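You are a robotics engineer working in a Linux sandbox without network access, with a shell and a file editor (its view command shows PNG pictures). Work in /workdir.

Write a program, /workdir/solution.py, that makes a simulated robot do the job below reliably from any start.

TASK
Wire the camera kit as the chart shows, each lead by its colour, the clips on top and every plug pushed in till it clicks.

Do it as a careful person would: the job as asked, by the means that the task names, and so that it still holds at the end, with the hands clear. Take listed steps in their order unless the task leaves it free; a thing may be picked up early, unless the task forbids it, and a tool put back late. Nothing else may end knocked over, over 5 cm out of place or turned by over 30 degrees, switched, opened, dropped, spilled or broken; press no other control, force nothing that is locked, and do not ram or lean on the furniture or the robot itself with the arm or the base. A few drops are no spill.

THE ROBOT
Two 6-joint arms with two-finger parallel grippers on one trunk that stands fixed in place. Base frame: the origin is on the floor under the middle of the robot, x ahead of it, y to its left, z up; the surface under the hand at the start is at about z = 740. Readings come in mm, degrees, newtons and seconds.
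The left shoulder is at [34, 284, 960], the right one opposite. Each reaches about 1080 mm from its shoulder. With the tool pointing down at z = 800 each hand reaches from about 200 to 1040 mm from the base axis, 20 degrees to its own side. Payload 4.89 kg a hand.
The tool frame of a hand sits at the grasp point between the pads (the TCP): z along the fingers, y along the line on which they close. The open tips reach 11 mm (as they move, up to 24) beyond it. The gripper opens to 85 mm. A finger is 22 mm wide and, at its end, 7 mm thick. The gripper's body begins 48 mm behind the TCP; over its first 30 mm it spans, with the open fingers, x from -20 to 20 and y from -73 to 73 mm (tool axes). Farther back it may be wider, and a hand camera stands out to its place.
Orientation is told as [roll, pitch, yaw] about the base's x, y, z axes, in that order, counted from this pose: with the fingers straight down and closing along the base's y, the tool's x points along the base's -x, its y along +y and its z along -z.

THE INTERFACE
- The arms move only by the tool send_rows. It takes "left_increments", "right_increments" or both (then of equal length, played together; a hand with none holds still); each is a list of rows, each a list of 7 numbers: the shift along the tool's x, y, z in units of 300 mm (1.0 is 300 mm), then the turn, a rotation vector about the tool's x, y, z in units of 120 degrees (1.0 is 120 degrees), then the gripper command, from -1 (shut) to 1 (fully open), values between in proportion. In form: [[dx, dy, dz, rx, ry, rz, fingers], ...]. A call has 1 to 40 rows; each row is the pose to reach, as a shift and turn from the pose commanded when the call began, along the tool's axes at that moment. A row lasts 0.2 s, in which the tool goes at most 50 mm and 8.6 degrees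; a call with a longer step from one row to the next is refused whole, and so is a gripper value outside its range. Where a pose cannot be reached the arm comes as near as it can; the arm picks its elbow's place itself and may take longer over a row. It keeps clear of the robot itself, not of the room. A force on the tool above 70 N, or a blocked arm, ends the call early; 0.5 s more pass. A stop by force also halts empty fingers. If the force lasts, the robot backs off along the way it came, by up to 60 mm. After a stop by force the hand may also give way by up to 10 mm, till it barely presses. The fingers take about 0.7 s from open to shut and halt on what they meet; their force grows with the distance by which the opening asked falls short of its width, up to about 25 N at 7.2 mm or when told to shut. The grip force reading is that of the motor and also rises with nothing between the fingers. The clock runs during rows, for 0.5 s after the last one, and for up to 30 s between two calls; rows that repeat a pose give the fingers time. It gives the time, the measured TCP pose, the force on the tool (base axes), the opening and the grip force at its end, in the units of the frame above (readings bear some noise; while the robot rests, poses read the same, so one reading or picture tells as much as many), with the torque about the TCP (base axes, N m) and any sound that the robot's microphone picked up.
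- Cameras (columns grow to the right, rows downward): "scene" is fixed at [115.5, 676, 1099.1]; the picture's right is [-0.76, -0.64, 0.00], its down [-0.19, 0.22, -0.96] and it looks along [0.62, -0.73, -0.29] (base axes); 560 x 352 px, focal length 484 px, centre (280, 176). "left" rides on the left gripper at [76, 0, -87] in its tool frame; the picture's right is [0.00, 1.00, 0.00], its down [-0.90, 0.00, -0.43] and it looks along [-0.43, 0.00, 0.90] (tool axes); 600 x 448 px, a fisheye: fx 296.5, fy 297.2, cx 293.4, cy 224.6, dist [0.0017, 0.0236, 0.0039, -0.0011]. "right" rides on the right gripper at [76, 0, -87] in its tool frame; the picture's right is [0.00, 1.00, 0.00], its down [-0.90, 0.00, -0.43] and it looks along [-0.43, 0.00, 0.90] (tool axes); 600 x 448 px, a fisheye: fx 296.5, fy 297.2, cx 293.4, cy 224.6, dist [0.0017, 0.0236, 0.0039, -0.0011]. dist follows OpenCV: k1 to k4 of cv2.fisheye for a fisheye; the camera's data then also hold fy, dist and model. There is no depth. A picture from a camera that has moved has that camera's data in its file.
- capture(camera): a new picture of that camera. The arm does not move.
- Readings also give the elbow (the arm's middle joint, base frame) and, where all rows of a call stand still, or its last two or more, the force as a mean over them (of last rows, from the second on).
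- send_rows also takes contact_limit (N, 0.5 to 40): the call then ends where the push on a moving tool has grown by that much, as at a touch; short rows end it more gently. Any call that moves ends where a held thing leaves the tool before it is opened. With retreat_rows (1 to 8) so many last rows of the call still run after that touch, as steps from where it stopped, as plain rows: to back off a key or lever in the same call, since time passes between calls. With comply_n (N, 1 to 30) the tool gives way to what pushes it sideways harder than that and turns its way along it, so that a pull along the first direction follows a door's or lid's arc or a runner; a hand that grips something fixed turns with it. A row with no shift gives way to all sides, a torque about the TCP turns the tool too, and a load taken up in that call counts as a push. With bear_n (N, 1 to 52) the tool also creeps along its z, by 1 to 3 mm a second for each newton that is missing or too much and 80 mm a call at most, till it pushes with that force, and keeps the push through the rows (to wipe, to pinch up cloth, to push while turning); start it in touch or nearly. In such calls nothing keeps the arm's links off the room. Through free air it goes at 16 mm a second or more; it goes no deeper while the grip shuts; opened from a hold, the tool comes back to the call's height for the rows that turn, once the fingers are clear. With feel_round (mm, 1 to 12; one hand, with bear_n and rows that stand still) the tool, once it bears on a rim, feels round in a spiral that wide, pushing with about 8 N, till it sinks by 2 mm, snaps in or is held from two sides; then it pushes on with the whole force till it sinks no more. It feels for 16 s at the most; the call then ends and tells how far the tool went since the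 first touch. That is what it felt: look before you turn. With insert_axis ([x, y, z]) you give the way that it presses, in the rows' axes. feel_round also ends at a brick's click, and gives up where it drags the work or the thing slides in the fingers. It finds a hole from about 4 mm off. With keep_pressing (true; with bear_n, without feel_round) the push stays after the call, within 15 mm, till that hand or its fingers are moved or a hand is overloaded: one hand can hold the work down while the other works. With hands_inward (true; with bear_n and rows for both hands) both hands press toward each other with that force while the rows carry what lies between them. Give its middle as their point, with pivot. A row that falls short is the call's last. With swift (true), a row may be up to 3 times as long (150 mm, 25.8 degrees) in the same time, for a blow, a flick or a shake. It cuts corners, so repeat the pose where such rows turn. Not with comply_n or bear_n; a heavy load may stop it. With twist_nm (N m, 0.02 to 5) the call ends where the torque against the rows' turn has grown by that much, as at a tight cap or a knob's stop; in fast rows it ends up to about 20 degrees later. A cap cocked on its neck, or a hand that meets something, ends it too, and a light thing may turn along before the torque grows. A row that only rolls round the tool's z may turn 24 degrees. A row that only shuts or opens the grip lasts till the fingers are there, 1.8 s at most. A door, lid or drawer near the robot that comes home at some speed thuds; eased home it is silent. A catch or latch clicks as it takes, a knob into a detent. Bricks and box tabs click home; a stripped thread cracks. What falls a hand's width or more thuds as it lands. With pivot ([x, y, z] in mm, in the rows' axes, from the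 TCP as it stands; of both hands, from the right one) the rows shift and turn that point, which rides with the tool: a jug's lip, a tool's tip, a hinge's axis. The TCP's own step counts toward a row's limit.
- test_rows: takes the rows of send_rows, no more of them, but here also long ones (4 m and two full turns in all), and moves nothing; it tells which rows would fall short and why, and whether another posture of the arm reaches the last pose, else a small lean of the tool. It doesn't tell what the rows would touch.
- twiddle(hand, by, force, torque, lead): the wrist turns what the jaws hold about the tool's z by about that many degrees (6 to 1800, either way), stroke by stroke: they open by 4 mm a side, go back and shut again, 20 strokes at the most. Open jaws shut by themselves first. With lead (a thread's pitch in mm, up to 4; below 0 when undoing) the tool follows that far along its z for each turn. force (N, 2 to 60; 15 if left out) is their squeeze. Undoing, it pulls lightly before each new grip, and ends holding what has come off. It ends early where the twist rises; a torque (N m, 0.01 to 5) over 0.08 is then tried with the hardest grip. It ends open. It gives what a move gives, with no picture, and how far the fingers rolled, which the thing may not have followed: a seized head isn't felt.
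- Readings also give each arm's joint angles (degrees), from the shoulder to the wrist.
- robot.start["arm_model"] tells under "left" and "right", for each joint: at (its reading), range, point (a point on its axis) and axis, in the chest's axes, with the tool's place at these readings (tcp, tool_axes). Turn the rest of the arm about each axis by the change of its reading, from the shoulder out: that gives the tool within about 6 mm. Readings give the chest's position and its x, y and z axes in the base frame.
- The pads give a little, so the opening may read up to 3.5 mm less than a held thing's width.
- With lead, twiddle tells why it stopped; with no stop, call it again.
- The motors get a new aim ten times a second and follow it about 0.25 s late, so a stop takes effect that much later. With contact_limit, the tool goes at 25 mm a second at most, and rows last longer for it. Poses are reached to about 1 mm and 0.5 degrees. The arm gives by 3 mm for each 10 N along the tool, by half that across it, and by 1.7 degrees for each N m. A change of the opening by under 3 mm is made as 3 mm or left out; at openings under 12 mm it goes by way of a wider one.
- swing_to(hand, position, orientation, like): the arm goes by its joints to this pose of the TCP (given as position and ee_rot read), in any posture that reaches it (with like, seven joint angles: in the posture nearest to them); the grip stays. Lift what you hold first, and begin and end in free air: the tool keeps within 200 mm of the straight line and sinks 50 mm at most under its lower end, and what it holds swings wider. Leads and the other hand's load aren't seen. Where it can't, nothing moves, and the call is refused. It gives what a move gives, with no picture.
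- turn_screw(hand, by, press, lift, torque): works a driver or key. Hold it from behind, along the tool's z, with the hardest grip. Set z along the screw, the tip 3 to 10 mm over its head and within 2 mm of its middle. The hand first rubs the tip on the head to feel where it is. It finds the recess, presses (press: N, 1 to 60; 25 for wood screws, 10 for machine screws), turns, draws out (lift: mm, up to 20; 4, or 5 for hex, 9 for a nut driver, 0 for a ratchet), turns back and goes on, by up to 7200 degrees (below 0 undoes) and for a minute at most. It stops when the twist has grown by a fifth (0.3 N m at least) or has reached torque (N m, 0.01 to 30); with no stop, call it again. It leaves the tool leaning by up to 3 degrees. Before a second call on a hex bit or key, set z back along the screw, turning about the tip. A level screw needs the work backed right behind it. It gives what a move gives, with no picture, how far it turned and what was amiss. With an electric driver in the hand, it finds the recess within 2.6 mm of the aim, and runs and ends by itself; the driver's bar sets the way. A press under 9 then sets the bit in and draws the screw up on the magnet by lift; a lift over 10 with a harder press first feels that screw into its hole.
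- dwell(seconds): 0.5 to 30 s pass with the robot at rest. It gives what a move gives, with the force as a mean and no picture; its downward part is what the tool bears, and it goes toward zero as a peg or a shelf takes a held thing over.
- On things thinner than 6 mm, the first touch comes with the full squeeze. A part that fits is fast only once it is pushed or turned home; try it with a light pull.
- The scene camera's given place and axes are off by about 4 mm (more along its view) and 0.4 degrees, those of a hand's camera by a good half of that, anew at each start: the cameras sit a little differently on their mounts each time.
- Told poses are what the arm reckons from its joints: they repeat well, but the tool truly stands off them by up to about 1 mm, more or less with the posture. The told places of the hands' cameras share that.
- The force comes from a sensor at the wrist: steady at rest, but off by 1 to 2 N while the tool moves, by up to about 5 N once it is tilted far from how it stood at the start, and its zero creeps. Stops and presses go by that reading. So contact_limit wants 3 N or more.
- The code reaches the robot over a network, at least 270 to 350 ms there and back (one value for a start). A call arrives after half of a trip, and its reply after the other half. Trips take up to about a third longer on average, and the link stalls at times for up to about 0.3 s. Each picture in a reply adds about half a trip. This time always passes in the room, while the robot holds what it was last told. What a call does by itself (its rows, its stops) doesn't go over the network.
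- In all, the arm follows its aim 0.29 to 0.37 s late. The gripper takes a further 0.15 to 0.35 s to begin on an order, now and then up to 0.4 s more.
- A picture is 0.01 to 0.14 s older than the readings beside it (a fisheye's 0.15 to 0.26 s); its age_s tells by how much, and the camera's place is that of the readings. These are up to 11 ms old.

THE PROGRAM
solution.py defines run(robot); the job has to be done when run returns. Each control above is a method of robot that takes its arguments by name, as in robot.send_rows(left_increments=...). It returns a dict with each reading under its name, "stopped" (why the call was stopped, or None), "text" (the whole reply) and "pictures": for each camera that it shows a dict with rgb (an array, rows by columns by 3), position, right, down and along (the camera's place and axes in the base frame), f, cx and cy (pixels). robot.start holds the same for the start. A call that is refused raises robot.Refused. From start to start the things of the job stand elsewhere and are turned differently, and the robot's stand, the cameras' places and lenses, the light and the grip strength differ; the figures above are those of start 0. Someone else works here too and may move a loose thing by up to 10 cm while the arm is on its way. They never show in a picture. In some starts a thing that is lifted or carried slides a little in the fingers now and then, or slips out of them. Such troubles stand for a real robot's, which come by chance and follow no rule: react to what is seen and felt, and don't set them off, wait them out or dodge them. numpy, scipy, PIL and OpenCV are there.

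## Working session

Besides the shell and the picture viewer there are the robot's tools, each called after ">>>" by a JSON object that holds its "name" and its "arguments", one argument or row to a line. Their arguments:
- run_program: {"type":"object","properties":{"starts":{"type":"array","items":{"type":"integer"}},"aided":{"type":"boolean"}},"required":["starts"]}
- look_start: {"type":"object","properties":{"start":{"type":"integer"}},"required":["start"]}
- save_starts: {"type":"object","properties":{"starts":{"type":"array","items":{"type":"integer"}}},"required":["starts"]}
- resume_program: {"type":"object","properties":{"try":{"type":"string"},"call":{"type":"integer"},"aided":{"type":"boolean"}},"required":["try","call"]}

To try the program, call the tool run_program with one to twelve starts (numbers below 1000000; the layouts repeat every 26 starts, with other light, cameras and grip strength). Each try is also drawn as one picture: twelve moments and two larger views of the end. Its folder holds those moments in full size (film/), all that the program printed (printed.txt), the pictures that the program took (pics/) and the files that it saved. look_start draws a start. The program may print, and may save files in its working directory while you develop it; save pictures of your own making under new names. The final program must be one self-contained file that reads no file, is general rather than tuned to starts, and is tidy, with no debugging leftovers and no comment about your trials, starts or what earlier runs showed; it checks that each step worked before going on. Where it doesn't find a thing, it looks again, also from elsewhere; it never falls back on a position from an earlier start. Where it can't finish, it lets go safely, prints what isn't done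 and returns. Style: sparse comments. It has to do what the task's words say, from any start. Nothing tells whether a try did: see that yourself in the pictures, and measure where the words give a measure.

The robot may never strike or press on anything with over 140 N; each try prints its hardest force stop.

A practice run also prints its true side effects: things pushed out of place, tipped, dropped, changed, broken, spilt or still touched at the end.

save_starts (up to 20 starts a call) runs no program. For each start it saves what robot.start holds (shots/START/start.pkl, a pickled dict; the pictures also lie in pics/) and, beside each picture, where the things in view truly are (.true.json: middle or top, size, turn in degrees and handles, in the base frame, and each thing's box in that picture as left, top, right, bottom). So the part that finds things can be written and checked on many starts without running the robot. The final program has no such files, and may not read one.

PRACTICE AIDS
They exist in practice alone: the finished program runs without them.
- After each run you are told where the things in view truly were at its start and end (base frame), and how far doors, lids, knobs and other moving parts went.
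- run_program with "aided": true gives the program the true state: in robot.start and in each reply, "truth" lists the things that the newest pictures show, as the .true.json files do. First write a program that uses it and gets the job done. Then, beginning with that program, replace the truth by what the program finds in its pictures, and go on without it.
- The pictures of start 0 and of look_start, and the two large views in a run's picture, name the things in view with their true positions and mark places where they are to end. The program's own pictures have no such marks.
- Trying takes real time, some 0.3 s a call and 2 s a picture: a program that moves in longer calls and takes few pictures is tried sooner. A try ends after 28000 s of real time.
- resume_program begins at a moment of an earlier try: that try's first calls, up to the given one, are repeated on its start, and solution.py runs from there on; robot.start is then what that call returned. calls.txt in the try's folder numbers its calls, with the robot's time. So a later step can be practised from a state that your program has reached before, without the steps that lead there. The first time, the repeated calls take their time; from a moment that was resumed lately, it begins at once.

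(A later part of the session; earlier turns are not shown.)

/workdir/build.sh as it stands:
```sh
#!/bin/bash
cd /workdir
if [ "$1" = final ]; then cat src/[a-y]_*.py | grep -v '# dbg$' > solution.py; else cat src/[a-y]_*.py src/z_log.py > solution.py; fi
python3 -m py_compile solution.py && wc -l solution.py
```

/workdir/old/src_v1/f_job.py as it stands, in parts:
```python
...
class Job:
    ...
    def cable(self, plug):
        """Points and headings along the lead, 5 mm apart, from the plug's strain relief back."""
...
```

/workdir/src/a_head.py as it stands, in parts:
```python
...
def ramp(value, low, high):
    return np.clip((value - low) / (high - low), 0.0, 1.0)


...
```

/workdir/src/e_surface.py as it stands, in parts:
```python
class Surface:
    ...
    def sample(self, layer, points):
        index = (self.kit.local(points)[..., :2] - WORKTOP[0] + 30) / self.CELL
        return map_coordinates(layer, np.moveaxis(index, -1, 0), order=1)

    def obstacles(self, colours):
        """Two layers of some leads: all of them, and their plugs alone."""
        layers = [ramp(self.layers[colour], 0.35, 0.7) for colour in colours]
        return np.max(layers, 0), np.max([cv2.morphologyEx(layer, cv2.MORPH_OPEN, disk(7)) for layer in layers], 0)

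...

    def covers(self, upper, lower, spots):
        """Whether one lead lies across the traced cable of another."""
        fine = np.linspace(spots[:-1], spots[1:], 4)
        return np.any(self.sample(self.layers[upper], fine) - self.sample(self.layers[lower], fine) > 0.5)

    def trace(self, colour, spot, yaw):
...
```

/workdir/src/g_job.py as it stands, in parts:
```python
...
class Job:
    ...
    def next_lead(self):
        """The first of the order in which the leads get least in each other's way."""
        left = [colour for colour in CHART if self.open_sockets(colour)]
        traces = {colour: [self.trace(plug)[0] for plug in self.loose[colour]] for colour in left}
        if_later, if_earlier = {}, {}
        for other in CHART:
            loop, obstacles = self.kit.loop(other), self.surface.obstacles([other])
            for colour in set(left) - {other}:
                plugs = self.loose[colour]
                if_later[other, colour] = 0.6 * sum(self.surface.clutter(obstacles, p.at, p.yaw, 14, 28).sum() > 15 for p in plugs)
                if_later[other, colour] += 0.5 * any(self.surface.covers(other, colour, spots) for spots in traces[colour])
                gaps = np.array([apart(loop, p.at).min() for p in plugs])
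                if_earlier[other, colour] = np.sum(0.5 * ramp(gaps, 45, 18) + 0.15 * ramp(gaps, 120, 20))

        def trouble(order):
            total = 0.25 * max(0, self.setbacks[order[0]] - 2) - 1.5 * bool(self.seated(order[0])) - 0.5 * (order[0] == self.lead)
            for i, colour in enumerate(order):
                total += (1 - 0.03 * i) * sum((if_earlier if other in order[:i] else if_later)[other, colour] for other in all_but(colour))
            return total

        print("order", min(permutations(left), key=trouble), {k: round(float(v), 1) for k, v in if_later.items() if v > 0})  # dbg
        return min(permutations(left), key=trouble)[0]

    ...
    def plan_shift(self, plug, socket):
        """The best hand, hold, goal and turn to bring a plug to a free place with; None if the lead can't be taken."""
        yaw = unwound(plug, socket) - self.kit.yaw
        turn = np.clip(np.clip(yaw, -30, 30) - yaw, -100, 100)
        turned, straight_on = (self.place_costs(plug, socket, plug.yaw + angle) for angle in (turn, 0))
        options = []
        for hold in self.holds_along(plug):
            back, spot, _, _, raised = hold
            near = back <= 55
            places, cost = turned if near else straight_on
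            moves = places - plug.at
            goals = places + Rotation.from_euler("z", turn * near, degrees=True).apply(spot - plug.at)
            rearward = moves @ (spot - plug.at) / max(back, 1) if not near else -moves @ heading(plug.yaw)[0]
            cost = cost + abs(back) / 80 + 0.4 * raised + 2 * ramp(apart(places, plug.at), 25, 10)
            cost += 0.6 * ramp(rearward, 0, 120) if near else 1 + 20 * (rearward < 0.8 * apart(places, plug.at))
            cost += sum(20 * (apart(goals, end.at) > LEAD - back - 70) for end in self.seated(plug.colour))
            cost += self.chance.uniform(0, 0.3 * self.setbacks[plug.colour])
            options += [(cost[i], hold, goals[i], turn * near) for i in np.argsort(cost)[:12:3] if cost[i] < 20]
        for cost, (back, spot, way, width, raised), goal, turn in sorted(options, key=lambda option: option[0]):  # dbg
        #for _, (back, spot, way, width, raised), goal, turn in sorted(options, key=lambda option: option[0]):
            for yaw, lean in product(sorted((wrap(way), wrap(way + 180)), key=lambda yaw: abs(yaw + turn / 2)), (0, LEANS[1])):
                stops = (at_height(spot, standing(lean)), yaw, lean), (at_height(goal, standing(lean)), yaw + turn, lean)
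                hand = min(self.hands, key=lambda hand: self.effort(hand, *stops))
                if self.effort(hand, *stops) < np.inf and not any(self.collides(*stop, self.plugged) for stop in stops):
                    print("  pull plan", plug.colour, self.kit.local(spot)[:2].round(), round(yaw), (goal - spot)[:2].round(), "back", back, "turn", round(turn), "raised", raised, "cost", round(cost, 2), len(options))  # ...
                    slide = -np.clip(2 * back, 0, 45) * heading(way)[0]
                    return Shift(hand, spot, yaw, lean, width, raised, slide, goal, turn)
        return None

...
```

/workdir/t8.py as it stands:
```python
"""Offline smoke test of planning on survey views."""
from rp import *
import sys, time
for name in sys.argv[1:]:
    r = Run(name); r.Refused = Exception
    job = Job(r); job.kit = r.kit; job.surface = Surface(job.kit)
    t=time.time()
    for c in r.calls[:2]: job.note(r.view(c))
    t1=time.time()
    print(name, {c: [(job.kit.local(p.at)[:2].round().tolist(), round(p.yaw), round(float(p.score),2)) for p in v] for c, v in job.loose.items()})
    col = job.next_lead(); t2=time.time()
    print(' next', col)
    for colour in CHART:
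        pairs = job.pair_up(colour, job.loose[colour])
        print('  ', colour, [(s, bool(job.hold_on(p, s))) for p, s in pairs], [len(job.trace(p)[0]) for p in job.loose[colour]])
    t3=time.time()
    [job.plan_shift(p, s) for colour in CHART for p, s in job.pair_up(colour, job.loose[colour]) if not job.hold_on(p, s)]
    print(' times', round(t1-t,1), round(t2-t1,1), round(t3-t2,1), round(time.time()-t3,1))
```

View /workdir/v/s.png

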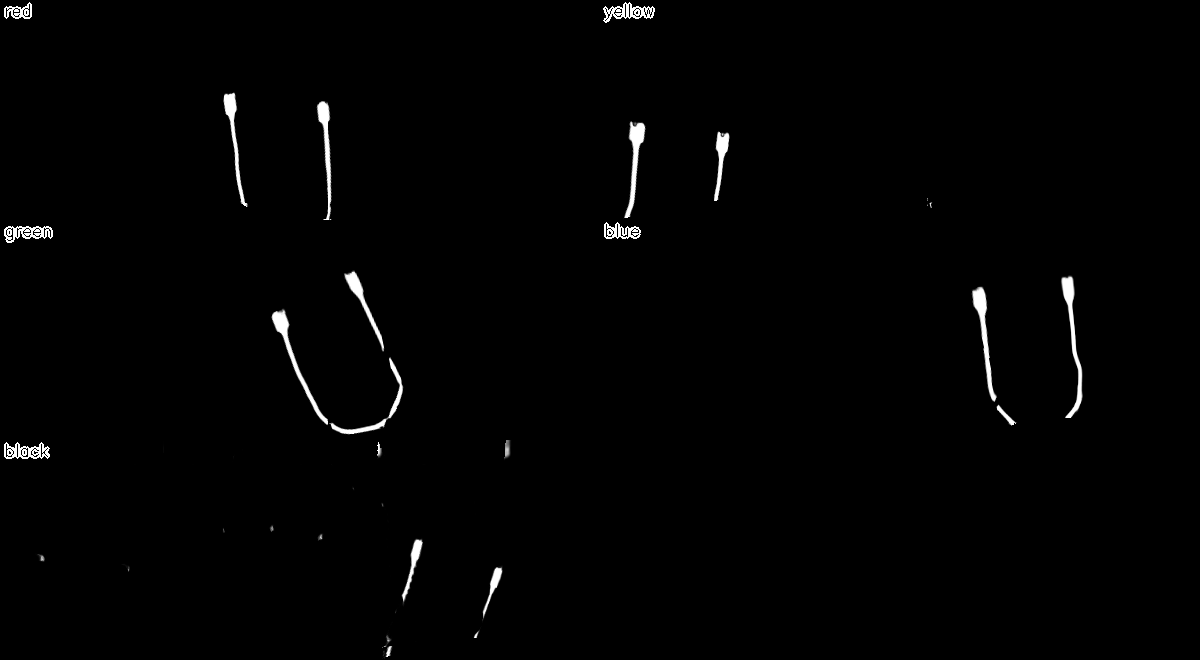

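```bash
cd /workdir && python3 - <<'EOF'
p='src/e_surface.py'; s=open(p).read()
s=s.replace('''        """Two layers of some leads: all of them, and their plugs alone."""
        layers = [ramp(self.layers[colour], 0.35, 0.7) for colour in colours]
''','''        """Two layers of some leads, without specks: all of them, and their plugs alone."""
        layers = [ramp(self.layers[colour], 0.35, 0.7) for colour in colours]
        layers = [layer * ramp(cv2.GaussianBlur(layer, (0, 0), 6), 0.07, 0.11) for layer in layers]
''')
s=s.replace('''    def covers(self, upper, lower, spots):
        """Whether one lead lies across the traced cable of another."""
        fine = np.linspace(spots[:-1], spots[1:], 4)
        return np.any(self.sample(self.layers[upper], fine) - self.sample(self.layers[lower], fine) > 0.5)
''','''    def covers(self, obstacles, colour, spots):
        """Whether the obstacles lie across a traced cable."""
        fine = np.linspace(spots[:-1], spots[1:], 4)
        return np.any(self.sample(obstacles[0], fine) - self.sample(self.layers[colour], fine) > 0.5)
''')
open(p,'w').write(s)
p='src/g_job.py'; s=open(p).read()
s=s.replace("self.surface.covers(other, colour, spots)","self.surface.covers(obstacles, colour, spots)")
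s=s.replace('''        for cost, (back, spot, way, width, raised), goal, turn in sorted(options, key=lambda option: option[0]):  # dbg
        #for _, (back, spot, way, width, raised), goal, turn in sorted(options, key=lambda option: option[0]):
''','''        for option in sorted(options, key=lambda option: option[0]):
            (back, spot, way, width, raised), goal, turn = option[1:]
''').replace('"cost", round(cost, 2), len(options))','"cost", round(option[0], 2), len(options))')
open(p,'w').write(s)
EOF
./build.sh; python3 t8.py 014_start8 010_start3 010_start5 010_start6 | grep -v '^010\|^014'
```

```text
1335 solution.py
order ('red', 'yellow', 'green', 'blue', 'black') {('red', 'green'): 0.5, ('red', 'yellow'): 0.6, ('yellow', 'green'): 0.5, ('blue', 'black'): 0.5}
 next red
   red [('port 1', True), ('DOOR', True)] [80, 80]
   yellow [('YARD', True), ('port 2', False)] [9, 24]
   green [('port 4', True), ('TILL', True)] [27, 24]
   blue [('UPLINK', True), ('RECORDER', True)] [80, 80]
   black [('SUPPLY', True), ('DC IN', True)] [27, 33]
  pull plan yellow [-180.   67.] 26 [ 0. 40.] back 0 turn 0 raised True cost 1.05 24
 times 4.1 0.1 0.4 0.4
order ('red', 'green', 'blue', 'yellow', 'black') {('red', 'green'): 0.5, ('red', 'black'): 0.5, ('green', 'black'): 0.5, ('green', 'blue'): 0.5, ('blue', 'green'): 0.5, ('blue', 'black'): 0.5}
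 next red
   red [('port 1', True), ('DOOR', True)] [27, 29]
   yellow [('YARD', True), ('port 2', True)] [13, 22]
   green [('port 4', True), ('TILL', True)] [80, 80]
   blue [('UPLINK', False), ('RECORDER', True)] [35, 36]
   black [('DC IN', True), ('SUPPLY', True)] [15, 80]
  pull plan blue [ -88. -181.] 7 [  8. -24.] back -8 turn 0 raised False cost 1.08 28
 times 3.9 0.1 0.4 0.4
order ('yellow', 'red', 'green', 'blue', 'black') {('red', 'green'): 0.5, ('green', 'red'): 0.6}
 next yellow
   red [('port 1', True), ('DOOR', False)] [80, 80]
   yellow [('port 2', True), ('YARD', True)] [80, 80]
   green [('TILL', True), ('port 4', True)] [80, 64]
   blue [('UPLINK', True), ('RECORDER', True)] [37, 46]
   black [('SUPPLY', True), ('DC IN', True)] [80, 80]
  pull plan red [-132.   87.] -10 [ 8. 32.] back -8 turn 0 raised False cost 0.71 100
 times 3.8 0.2 0.6 0.5
order ('yellow', 'red', 'green', 'blue', 'black') {('red', 'green'): 0.5, ('green', 'red'): 0.5, ('blue', 'green'): 0.5}
 next yellow
   red [('port 1', True), ('DOOR', True)] [28, 41]
   yellow [('port 2', True), ('YARD', True)] [22, 37]
   green [('TILL', True), ('port 4', True)] [28, 41]
   blue [('UPLINK', True), ('RECORDER', True)] [18, 22]
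   black [('SUPPLY', True), ('DC IN', True)] [19, 27]
 times 4.5 0.1 0.4 0.3
```

>>> {"name": "run_program", "arguments": {
  "starts": [3,8,5,6,7,9,10,11,12,13,14,15],
  "aided": true
}}

```text
start 3: the program ran to its end; ended at 793 s after 347 calls; force stops 0; side effects: none; picture: runs/015_start3/film.png
truly, at the start (base frame, mm): red lead middle [572.0, 109.0, 744.0]; red plug middle [705.0, 190.0, 746.0], turned -81.0 degrees; red plug middle [694.0, 49.0, 746.0], turned -84.0 degrees; yellow lead middle [528.0, 427.0, 743.0]; yellow plug middle [662.0, 476.0, 746.0], turned -97.0 degrees; yellow plug middle [648.0, 349.0, 746.0], turned -97.0 degrees; green lead middle [621.0, 6.0, 744.0]; green plug middle [710.0, 116.0, 746.0], turned -69.0 degrees; green plug middle [765.0, 2.0, 746.0], turned -66.0 degrees; blue lead middle [622.0, -119.0, 743.0]; blue plug middle [740.0, -37.0, 747.0], turned -83.0 degrees; blue plug middle [758.0, -168.0, 746.0], turned -83.0 degrees; black lead middle [553.0, -111.0, 745.0]; black plug middle [694.0, -92.0, 747.0], turned -104.0 degrees; black plug middle [653.0, -210.0, 746.0], turned -109.0 degrees
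truly, at the end (base frame, mm): red lead middle [709.0, 292.0, 751.0]; red plug middle [819.0, 440.0, 766.0], turned -90.0 degrees; red plug middle [818.0, 145.0, 766.0], turned -91.0 degrees; yellow lead middle [697.0, 226.0, 753.0]; yellow plug middle [819.0, 335.0, 766.0], turned -90.0 degrees; yellow plug middle [819.0, 116.0, 766.0], turned -90.0 degrees; green lead middle [694.0, 131.0, 750.0]; green plug middle [818.0, 230.0, 766.0], turned -90.0 degrees; green plug middle [818.0, 59.0, 766.0], turned -92.0 degrees; blue lead middle [701.0, -21.0, 750.0]; blue plug middle [819.0, 27.0, 766.0], turned -90.0 degrees; blue plug middle [818.0, -105.0, 766.0], turned -90.0 degrees; black lead middle [707.0, -149.0, 753.0]; black plug middle [817.0, -8.0, 767.0], turned -89.0 degrees; black plug middle [817.0, -292.0, 766.0], turned -90.0 degrees
real 2466 in calls 2377 pictures 66 228

start 8: the program ran to its end; ended at 495 s after 208 calls; force stops 0; side effects: none; picture: runs/015_start8/film.png
truly, at the start (base frame, mm): red lead middle [662.0, 49.0, 747.0]; red plug middle [799.0, 109.0, 746.0], turned -100.0 degrees; red plug middle [776.0, -17.0, 746.0], turned -100.0 degrees; yellow lead middle [523.0, 125.0, 744.0]; yellow plug middle [621.0, 245.0, 746.0], turned -60.0 degrees; yellow plug middle [654.0, 116.0, 746.0], turned -62.0 degrees; green lead middle [558.0, -12.0, 743.0]; green plug middle [665.0, 40.0, 747.0], turned -101.0 degrees; green plug middle [703.0, -72.0, 746.0], turned -89.0 degrees; blue lead middle [660.0, -245.0, 744.0]; blue plug middle [751.0, -135.0, 746.0], turned -66.0 degrees; blue plug middle [803.0, -252.0, 746.0], turned -66.0 degrees; black lead middle [596.0, -312.0, 743.0]; black plug middle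 [715.0, -235.0, 746.0], turned -84.0 degrees; black plug middle [728.0, -363.0, 746.0], turned -84.0 degrees
truly, at the end (base frame, mm): red lead middle [711.0, 189.0, 753.0]; red plug middle [819.0, 340.0, 766.0], turned -90.0 degrees; red plug middle [818.0, 45.0, 766.0], turned -91.0 degrees; yellow lead middle [697.0, 128.0, 753.0]; yellow plug middle [819.0, 235.0, 766.0], turned -90.0 degrees; yellow plug middle [819.0, 16.0, 766.0], turned -90.0 degrees; green lead middle [693.0, 42.0, 751.0]; green plug middle [819.0, 130.0, 766.0], turned -90.0 degrees; green plug middle [818.0, -42.0, 766.0], turned -90.0 degrees; blue lead middle [692.0, -135.0, 750.0]; blue plug middle [819.0, -73.0, 766.0], turned -90.0 degrees; blue plug middle [819.0, -205.0, 766.0], turned -90.0 degrees; black lead middle [707.0, -250.0, 752.0]; black plug middle [817.0, -108.0, 766.0], turned -90.0 degrees; black plug middle [817.0, -392.0, 766.0], turned -90.0 degrees
real 1432 in calls 1363 pictures 44 186

start 5: the program ran to its end; ended at 575 s after 235 calls; force stops 0; side effects: none; picture: runs/015_start5/film.png
truly, at the start (base frame, mm): red lead middle [609.0, 45.0, 744.0]; red plug middle [748.0, 83.0, 746.0], turned -100.0 degrees; red plug middle [723.0, -40.0, 746.0], turned -101.0 degrees; yellow lead middle [673.0, 314.0, 743.0]; yellow plug middle [816.0, 308.0, 746.0], turned -119.0 degrees; yellow plug middle [755.0, 196.0, 746.0], turned -119.0 degrees; green lead middle [680.0, 16.0, 743.0]; green plug middle [830.0, 61.0, 746.0], turned -97.0 degrees; green plug middle [782.0, -63.0, 746.0], turned -91.0 degrees; blue lead middle [635.0, -303.0, 743.0]; blue plug middle [737.0, -202.0, 746.0], turned -72.0 degrees; blue plug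 middle [776.0, -324.0, 746.0], turned -72.0 degrees; black lead middle [692.0, -474.0, 743.0]; black plug middle [789.0, -371.0, 746.0], turned -70.0 degrees; black plug middle [832.0, -491.0, 746.0], turned -70.0 degrees
truly, at the end (base frame, mm): red lead middle [760.0, 133.0, 758.0]; red plug middle [868.0, 290.0, 766.0], turned -90.0 degrees; red plug middle [868.0, -5.0, 766.0], turned -90.0 degrees; yellow lead middle [752.0, 98.0, 756.0]; yellow plug middle [869.0, 185.0, 766.0], turned -90.0 degrees; yellow plug middle [869.0, -34.0, 766.0], turned -90.0 degrees; green lead middle [743.0, -3.0, 751.0]; green plug middle [869.0, 80.0, 766.0], turned -90.0 degrees; green plug middle [869.0, -92.0, 766.0], turned -90.0 degrees; blue lead middle [742.0, -184.0, 751.0]; blue plug middle [869.0, -123.0, 766.0], turned -90.0 degrees; blue plug middle [869.0, -255.0, 766.0], turned -90.0 degrees; black lead middle [757.0, -300.0, 752.0]; black plug middle [867.0, -158.0, 766.0], turned -90.0 degrees; black plug middle [867.0, -442.0, 766.0], turned -90.0 degrees
real 1653 in calls 1585 pictures 47 196

start 6: the program ran to its end; ended at 900 s after 373 calls; force stops 0; side effects: ck green lead a is still touched; ck green lead is still touched; picture: runs/015_start6/film.png
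truly, at the start (base frame, mm): red lead middle [604.0, 158.0, 744.0]; red plug middle [721.0, 236.0, 746.0], turned -80.0 degrees; red plug middle [743.0, 111.0, 746.0], turned -86.0 degrees; yellow lead middle [570.0, 520.0, 743.0]; yellow plug middle [714.0, 517.0, 746.0], turned -118.0 degrees; yellow plug middle [654.0, 404.0, 746.0], turned -118.0 degrees; green lead middle [582.0, 58.0, 744.0]; green plug middle [727.0, 68.0, 747.0], turned -115.0 degrees; green plug middle [672.0, -52.0, 746.0], turned -109.0 degrees; blue lead middle [531.0, -72.0, 744.0]; blue plug middle [635.0, 41.0, 747.0], turned -67.0 degrees; blue plug middle [669.0, -103.0, 746.0], turned -75.0 degrees; black lead middle [566.0, -243.0, 743.0]; black plug middle [674.0, -151.0, 746.0], turned -76.0 degrees; black plug middle [704.0, -276.0, 746.0], turned -76.0 degrees
truly, at the end (base frame, mm): red lead middle [666.0, 321.0, 755.0]; red plug middle [768.0, 195.0, 766.0], turned -90.0 degrees; yellow lead middle [647.0, 293.0, 751.0]; yellow plug middle [766.0, 386.0, 765.0], turned -93.0 degrees; yellow plug middle [767.0, 167.0, 766.0], turned -93.0 degrees; green lead middle [696.0, 220.0, 757.0]; green plug middle [717.0, 293.0, 750.0], turned -151.0 degrees; green plug middle [767.0, 109.0, 766.0], turned -93.0 degrees; blue lead middle [643.0, -3.0, 750.0]; blue plug middle [769.0, 77.0, 766.0], turned -90.0 degrees; blue plug middle [769.0, -55.0, 766.0], turned -90.0 degrees; black lead middle [657.0, -98.0, 752.0]; black plug middle [767.0, 42.0, 766.0], turned -90.0 degrees; black plug middle [767.0, -242.0, 766.0], turned -90.0 degrees; wiring chart middle [1016.0, 122.0, 873.0], turned -91.0 degrees
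not done: debug cap
real 2526 in calls 2413 pictures 86 288

start 7: the program ran to its end; ended at 496 s after 196 calls; force stops 0; side effects: none; picture: runs/015_start7/film.png
truly, at the start (base frame, mm): red lead middle [703.0, 214.0, 743.0]; red plug middle [842.0, 247.0, 746.0], turned -103.0 degrees; red plug middle [813.0, 122.0, 746.0], turned -103.0 degrees; yellow lead middle [662.0, 532.0, 743.0]; yellow plug middle [799.0, 575.0, 746.0], turned -99.0 degrees; yellow plug middle [779.0, 449.0, 746.0], turned -99.0 degrees; green lead middle [718.0, 116.0, 744.0]; green plug middle [840.0, 191.0, 746.0], turned -85.0 degrees; green plug middle [851.0, 64.0, 746.0], turned -85.0 degrees; blue lead middle [608.0, -52.0, 743.0]; blue plug middle [733.0, 18.0, 746.0], turned -87.0 degrees; blue plug middle [740.0, -110.0, 746.0], turned -87.0 degrees; black lead middle [595.0, -99.0, 744.0]; black plug middle [733.0, -65.0, 746.0], turned -101.0 degrees; black plug middle [707.0, -170.0, 746.0], turned -96.0 degrees
truly, at the end (base frame, mm): red lead middle [759.0, 343.0, 753.0]; red plug middle [869.0, 490.0, 766.0], turned -90.0 degrees; red plug middle [868.0, 195.0, 766.0], turned -90.0 degrees; yellow lead middle [747.0, 276.0, 752.0]; yellow plug middle [869.0, 385.0, 766.0], turned -90.0 degrees; yellow plug middle [868.0, 166.0, 766.0], turned -89.0 degrees; green lead middle [744.0, 200.0, 751.0]; green plug middle [868.0, 280.0, 766.0], turned -90.0 degrees; green plug middle [868.0, 108.0, 766.0], turned -90.0 degrees; blue lead middle [742.0, 8.0, 751.0]; blue plug middle [869.0, 77.0, 766.0], turned -90.0 degrees; blue plug middle [869.0, -55.0, 766.0], turned -90.0 degrees; black lead middle [757.0, -101.0, 752.0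]; black plug middle [867.0, 42.0, 766.0], turned -90.0 degrees; black plug middle [867.0, -242.0, 766.0], turned -90.0 degrees
real 1488 in calls 1431 pictures 41 171

start 9: the program ran to its end; ended at 518 s after 197 calls; force stops 0; side effects: none; picture: runs/015_start9/film.png
truly, at the start (base frame, mm): red lead middle [684.0, 348.0, 743.0]; red plug middle [827.0, 349.0, 746.0], turned -116.0 degrees; red plug middle [772.0, 234.0, 746.0], turned -116.0 degrees; yellow lead middle [708.0, 288.0, 748.0]; yellow plug middle [789.0, 405.0, 747.0], turned -62.0 degrees; yellow plug middle [848.0, 292.0, 746.0], turned -62.0 degrees; green lead middle [692.0, -52.0, 744.0]; green plug middle [783.0, 60.0, 746.0], turned -65.0 degrees; green plug middle [834.0, -58.0, 746.0], turned -67.0 degrees; blue lead middle [604.0, -27.0, 744.0]; blue plug middle [684.0, 91.0, 746.0], turned -62.0 degrees; blue plug middle [748.0, -21.0, 746.0], turned -61.0 degrees; black lead middle [682.0, -189.0, 744.0]; black plug middle [822.0, -169.0, 746.0], turned -108.0 degrees; black plug middle [782.0, -291.0, 746.0], turned -109.0 degrees
truly, at the end (base frame, mm): red lead middle [759.0, 341.0, 753.0]; red plug middle [869.0, 490.0, 766.0], turned -90.0 degrees; red plug middle [869.0, 195.0, 766.0], turned -90.0 degrees; yellow lead middle [749.0, 281.0, 753.0]; yellow plug middle [869.0, 385.0, 766.0], turned -90.0 degrees; yellow plug middle [868.0, 166.0, 766.0], turned -90.0 degrees; green lead middle [748.0, 172.0, 751.0]; green plug middle [868.0, 280.0, 766.0], turned -90.0 degrees; green plug middle [868.0, 108.0, 766.0], turned -90.0 degrees; blue lead middle [755.0, -24.0, 753.0]; blue plug middle [869.0, 77.0, 766.0], turned -90.0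 degrees; blue plug middle [868.0, -56.0, 767.0], turned -87.0 degrees; black lead middle [757.0, -91.0, 752.0]; black plug middle [867.0, 42.0, 767.0], turned -89.0 degrees; black plug middle [867.0, -242.0, 766.0], turned -91.0 degrees
real 1600 in calls 1545 pictures 40 177

start 10: the program ran to its end; ended at 498 s after 204 calls; force stops 0; side effects: none; picture: runs/015_start10/film.png
truly, at the start (base frame, mm): red lead middle [557.0, 25.0, 744.0]; red plug middle [669.0, 109.0, 746.0], turned -80.0 degrees; red plug middle [698.0, -12.0, 747.0], turned -81.0 degrees; yellow lead middle [557.0, 234.0, 743.0]; yellow plug middle [690.0, 286.0, 746.0], turned -95.0 degrees; yellow plug middle [679.0, 158.0, 746.0], turned -95.0 degrees; green lead middle [661.0, 12.0, 743.0]; green plug middle [775.0, 100.0, 746.0], turned -79.0 degrees; green plug middle [799.0, -26.0, 746.0], turned -78.0 degrees; blue lead middle [651.0, -132.0, 743.0]; blue plug middle [782.0, -73.0, 746.0], turned -92.0 degrees; blue plug middle [777.0, -201.0, 746.0], turned -92.0 degrees; black lead middle [524.0, -384.0, 743.0]; black plug middle [646.0, -312.0, 746.0], turned -86.0 degrees; black plug middle [654.0, -440.0, 746.0], turned -86.0 degrees
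truly, at the end (base frame, mm): red lead middle [710.0, 192.0, 757.0]; red plug middle [818.0, 340.0, 766.0], turned -90.0 degrees; red plug middle [818.0, 45.0, 766.0], turned -90.0 degrees; yellow lead middle [704.0, 158.0, 756.0]; yellow plug middle [818.0, 235.0, 766.0], turned -90.0 degrees; yellow plug middle [817.0, 17.0, 766.0], turned -95.0 degrees; green lead middle [693.0, 41.0, 751.0]; green plug middle [818.0, 130.0, 766.0], turned -90.0 degrees; green plug middle [819.0, -42.0, 766.0], turned -90.0 degrees; blue lead middle [692.0, -135.0, 750.0]; blue plug middle [819.0, -73.0, 766.0], turned -90.0 degrees; blue plug middle [819.0, -205.0, 766.0], turned -90.0 degrees; black lead middle [707.0, -250.0, 752.0]; black plug middle [817.0, -108.0, 766.0], turned -90.0 degrees; black plug middle [817.0, -392.0, 766.0], turned -90.0 degrees
real 1566 in calls 1507 pictures 41 163

start 11: the program ran to its end; ended at 478 s after 192 calls; force stops 0; side effects: none; picture: runs/015_start11/film.png
truly, at the start (base frame, mm): red lead middle [682.0, 71.0, 744.0]; red plug middle [773.0, 115.0, 746.0], turned -70.0 degrees; red plug middle [816.0, -5.0, 746.0], turned -70.0 degrees; yellow lead middle [562.0, 208.0, 743.0]; yellow plug middle [694.0, 262.0, 746.0], turned -94.0 degrees; yellow plug middle [685.0, 135.0, 746.0], turned -94.0 degrees; green lead middle [673.0, -168.0, 744.0]; green plug middle [770.0, -66.0, 746.0], turned -69.0 degrees; green plug middle [818.0, -184.0, 746.0], turned -70.0 degrees; blue lead middle [556.0, -123.0, 743.0]; blue plug middle [682.0, -56.0, 746.0], turned -88.0 degrees; blue plug middle [685.0, -183.0, 746.0], turned -88.0 degrees; black lead middle [609.0, -363.0, 743.0]; black plug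 middle [694.0, -258.0, 746.0], turned -69.0 degrees; black plug middle [750.0, -355.0, 746.0], turned -61.0 degrees
truly, at the end (base frame, mm): red lead middle [773.0, 217.0, 750.0]; red plug middle [869.0, 340.0, 766.0], turned -90.0 degrees; red plug middle [868.0, 45.0, 766.0], turned -91.0 degrees; yellow lead middle [747.0, 127.0, 751.0]; yellow plug middle [868.0, 235.0, 766.0], turned -90.0 degrees; yellow plug middle [869.0, 16.0, 766.0], turned -90.0 degrees; green lead middle [743.0, 48.0, 752.0]; green plug middle [869.0, 130.0, 766.0], turned -90.0 degrees; green plug middle [869.0, -42.0, 766.0], turned -90.0 degrees; blue lead middle [741.0, -143.0, 752.0]; blue plug middle [868.0, -73.0, 766.0], turned -90.0 degrees; blue plug middle [869.0, -205.0, 766.0], turned -90.0 degrees; black lead middle [757.0, -250.0, 751.0]; black plug middle [867.0, -108.0, 766.0], turned -90.0 degrees; black plug middle [867.0, -392.0, 766.0], turned -90.0 degrees
real 1427 in calls 1370 pictures 36 150

start 12: the program ran to its end; ended at 519 s after 234 calls; force stops 0; side effects: none; picture: runs/015_start12/film.png
truly, at the start (base frame, mm): red lead middle [727.0, 163.0, 748.0]; red plug middle [841.0, 247.0, 746.0], turned -82.0 degrees; red plug middle [859.0, 120.0, 747.0], turned -82.0 degrees; yellow lead middle [647.0, 305.0, 743.0]; yellow plug middle [788.0, 326.0, 746.0], turned -108.0 degrees; yellow plug middle [748.0, 204.0, 746.0], turned -108.0 degrees; green lead middle [667.0, 33.0, 743.0]; green plug middle [790.0, 106.0, 746.0], turned -86.0 degrees; green plug middle [800.0, -22.0, 746.0], turned -86.0 degrees; blue lead middle [698.0, -117.0, 743.0]; blue plug middle [833.0, -69.0, 746.0], turned -97.0 degrees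; blue plug middle [817.0, -196.0, 746.0], turned -97.0 degrees; black lead middle [693.0, -282.0, 743.0]; black plug middle [832.0, -252.0, 746.0], turned -104.0 degrees; black plug middle [800.0, -376.0, 746.0], turned -104.0 degrees
truly, at the end (base frame, mm): red lead middle [762.0, 232.0, 757.0]; red plug middle [869.0, 390.0, 766.0], turned -90.0 degrees; red plug middle [868.0, 95.0, 765.0], turned -91.0 degrees; yellow lead middle [751.0, 196.0, 754.0]; yellow plug middle [869.0, 285.0, 766.0], turned -90.0 degrees; yellow plug middle [868.0, 66.0, 766.0], turned -91.0 degrees; green lead middle [743.0, 91.0, 751.0]; green plug middle [869.0, 180.0, 766.0], turned -90.0 degrees; green plug middle [868.0, 8.0, 766.0], turned -91.0 degrees; blue lead middle [742.0, -85.0, 751.0]; blue plug middle [869.0, -23.0, 766.0], turned -90.0 degrees; blue plug middle [869.0, -155.0, 766.0], turned -90.0 degrees; black lead middle [757.0, -200.0, 752.0]; black plug middle [867.0, -58.0, 766.0], turned -90.0 degrees; black plug middle [867.0, -342.0, 766.0], turned -90.0 degrees
real 1512 in calls 1438 pictures 52 200

start 13: the program ran to its end; ended at 601 s after 254 calls; force stops 0; side effects: none; picture: runs/015_start13/film.png
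truly, at the start (base frame, mm): red lead middle [568.0, 215.0, 744.0]; red plug middle [714.0, 250.0, 746.0], turned -103.0 degrees; red plug middle [665.0, 102.0, 747.0], turned -114.0 degrees; yellow lead middle [642.0, 477.0, 743.0]; yellow plug middle [785.0, 463.0, 746.0], turned -122.0 degrees; yellow plug middle [717.0, 354.0, 746.0], turned -122.0 degrees; green lead middle [659.0, 87.0, 743.0]; green plug middle [801.0, 89.0, 746.0], turned -116.0 degrees; green plug middle [747.0, -27.0, 746.0], turned -116.0 degrees; blue lead middle [597.0, -138.0, 743.0]; blue plug middle [722.0, -68.0, 746.0], turned -87.0 degrees; blue plug middle [728.0, -196.0, 746.0], turned -87.0 degrees; black lead middle [536.0, -296.0, 743.0]; black plug middle [669.0, -248.0, 746.0], turned -97.0 degrees; black plug middle [654.0, -375.0, 746.0], turned -97.0 degrees
truly, at the end (base frame, mm): red lead middle [710.0, 242.0, 751.0]; red plug middle [819.0, 390.0, 766.0], turned -90.0 degrees; red plug middle [818.0, 95.0, 766.0], turned -91.0 degrees; yellow lead middle [698.0, 174.0, 753.0]; yellow plug middle [819.0, 285.0, 766.0], turned -90.0 degrees; yellow plug middle [819.0, 66.0, 766.0], turned -90.0 degrees; green lead middle [694.0, 97.0, 751.0]; green plug middle [819.0, 180.0, 766.0], turned -90.0 degrees; green plug middle [818.0, 8.0, 766.0], turned -90.0 degrees; blue lead middle [692.0, -85.0, 750.0]; blue plug middle [819.0, -23.0, 766.0], turned -90.0 degrees; blue plug middle [819.0, -155.0, 766.0], turned -90.0 degrees; black lead middle [707.0, -200.0, 752.0]; black plug middle [817.0, -58.0, 766.0], turned -90.0 degrees; black plug middle [817.0, -342.0, 766.0], turned -90.0 degrees
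real 1704 in calls 1629 pictures 56 228

start 14: the program ran to its end; ended at 460 s after 174 calls; force stops 0; side effects: none; picture: runs/015_start14/film.png
truly, at the start (base frame, mm): red lead middle [638.0, 27.0, 743.0]; red plug middle [755.0, 111.0, 746.0], turned -81.0 degrees; red plug middle [775.0, -16.0, 746.0], turned -81.0 degrees; yellow lead middle [651.0, 247.0, 743.0]; yellow plug middle [741.0, 358.0, 746.0], turned -66.0 degrees; yellow plug middle [794.0, 241.0, 746.0], turned -66.0 degrees; green lead middle [636.0, -196.0, 745.0]; green plug middle [733.0, -91.0, 747.0], turned -69.0 degrees; green plug middle [781.0, -213.0, 746.0], turned -73.0 degrees; blue lead middle [652.0, -199.0, 744.0]; blue plug middle [781.0, -144.0, 746.0], turned -93.0 degrees; blue plug middle [776.0, -274.0, 746.0], turned -90.0 degrees; black lead middle [530.0, -393.0, 743.0]; black plug middle [652.0, -323.0, 746.0], turned -87.0 degrees; black plug middle [659.0, -451.0, 746.0], turned -87.0 degrees
truly, at the end (base frame, mm): red lead middle [711.0, 182.0, 753.0]; red plug middle [819.0, 340.0, 766.0], turned -90.0 degrees; red plug middle [818.0, 45.0, 766.0], turned -90.0 degrees; yellow lead middle [702.0, 148.0, 751.0]; yellow plug middle [819.0, 235.0, 766.0], turned -90.0 degrees; yellow plug middle [818.0, 16.0, 766.0], turned -90.0 degrees; green lead middle [708.0, 1.0, 755.0]; green plug middle [818.0, 130.0, 766.0], turned -90.0 degrees; green plug middle [819.0, -42.0, 766.0], turned -90.0 degrees; blue lead middle [711.0, -88.0, 751.0]; blue plug middle [819.0, -73.0, 766.0], turned -90.0 degrees; blue plug middle [819.0, -205.0, 766.0], turned -90.0 degrees; black lead middle [707.0, -250.0, 752.0]; black plug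 middle [817.0, -108.0, 766.0], turned -90.0 degrees; black plug middle [817.0, -392.0, 766.0], turned -90.0 degrees
real 1429 in calls 1377 pictures 36 159

start 15: the program ran to its end; ended at 551 s after 238 calls; force stops 0; side effects: none; picture: runs/015_start15/film.png
truly, at the start (base frame, mm): red lead middle [534.0, 100.0, 744.0]; red plug middle [624.0, 220.0, 747.0], turned -57.0 degrees; red plug middle [668.0, 105.0, 747.0], turned -60.0 degrees; yellow lead middle [577.0, 261.0, 743.0]; yellow plug middle [662.0, 367.0, 746.0], turned -70.0 degrees; yellow plug middle [728.0, 254.0, 746.0], turned -66.0 degrees; green lead middle [598.0, 110.0, 745.0]; green plug middle [742.0, 132.0, 746.0], turned -102.0 degrees; green plug middle [701.0, 18.0, 747.0], turned -106.0 degrees; blue lead middle [654.0, 66.0, 743.0]; blue plug middle [798.0, 61.0, 746.0], turned -119.0 degrees; blue plug middle [734.0, -51.0, 746.0], turned -114.0 degrees; black lead middle [708.0, -314.0, 743.0]; black plug middle [825.0, -234.0, 746.0], turned -83.0 degrees; black plug middle [841.0, -361.0, 746.0], turned -83.0 degrees
truly, at the end (base frame, mm): red lead middle [710.0, 282.0, 755.0]; red plug middle [818.0, 440.0, 766.0], turned -89.0 degrees; red plug middle [819.0, 145.0, 766.0], turned -90.0 degrees; yellow lead middle [708.0, 258.0, 751.0]; yellow plug middle [818.0, 335.0, 766.0], turned -90.0 degrees; yellow plug middle [818.0, 116.0, 766.0], turned -90.0 degrees; green lead middle [706.0, 179.0, 752.0]; green plug middle [819.0, 230.0, 766.0], turned -90.0 degrees; green plug middle [818.0, 58.0, 766.0], turned -91.0 degrees; blue lead middle [692.0, -42.0, 751.0]; blue plug middle [819.0, 27.0, 766.0], turned -90.0 degrees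; blue plug middle [819.0, -105.0, 766.0], turned -90.0 degrees; black lead middle [707.0, -150.0, 752.0]; black plug middle [817.0, -8.0, 766.0], turned -90.0 degrees; black plug middle [817.0, -292.0, 766.0], turned -90.0 degrees
real 1671 in calls 1603 pictures 50 203
```

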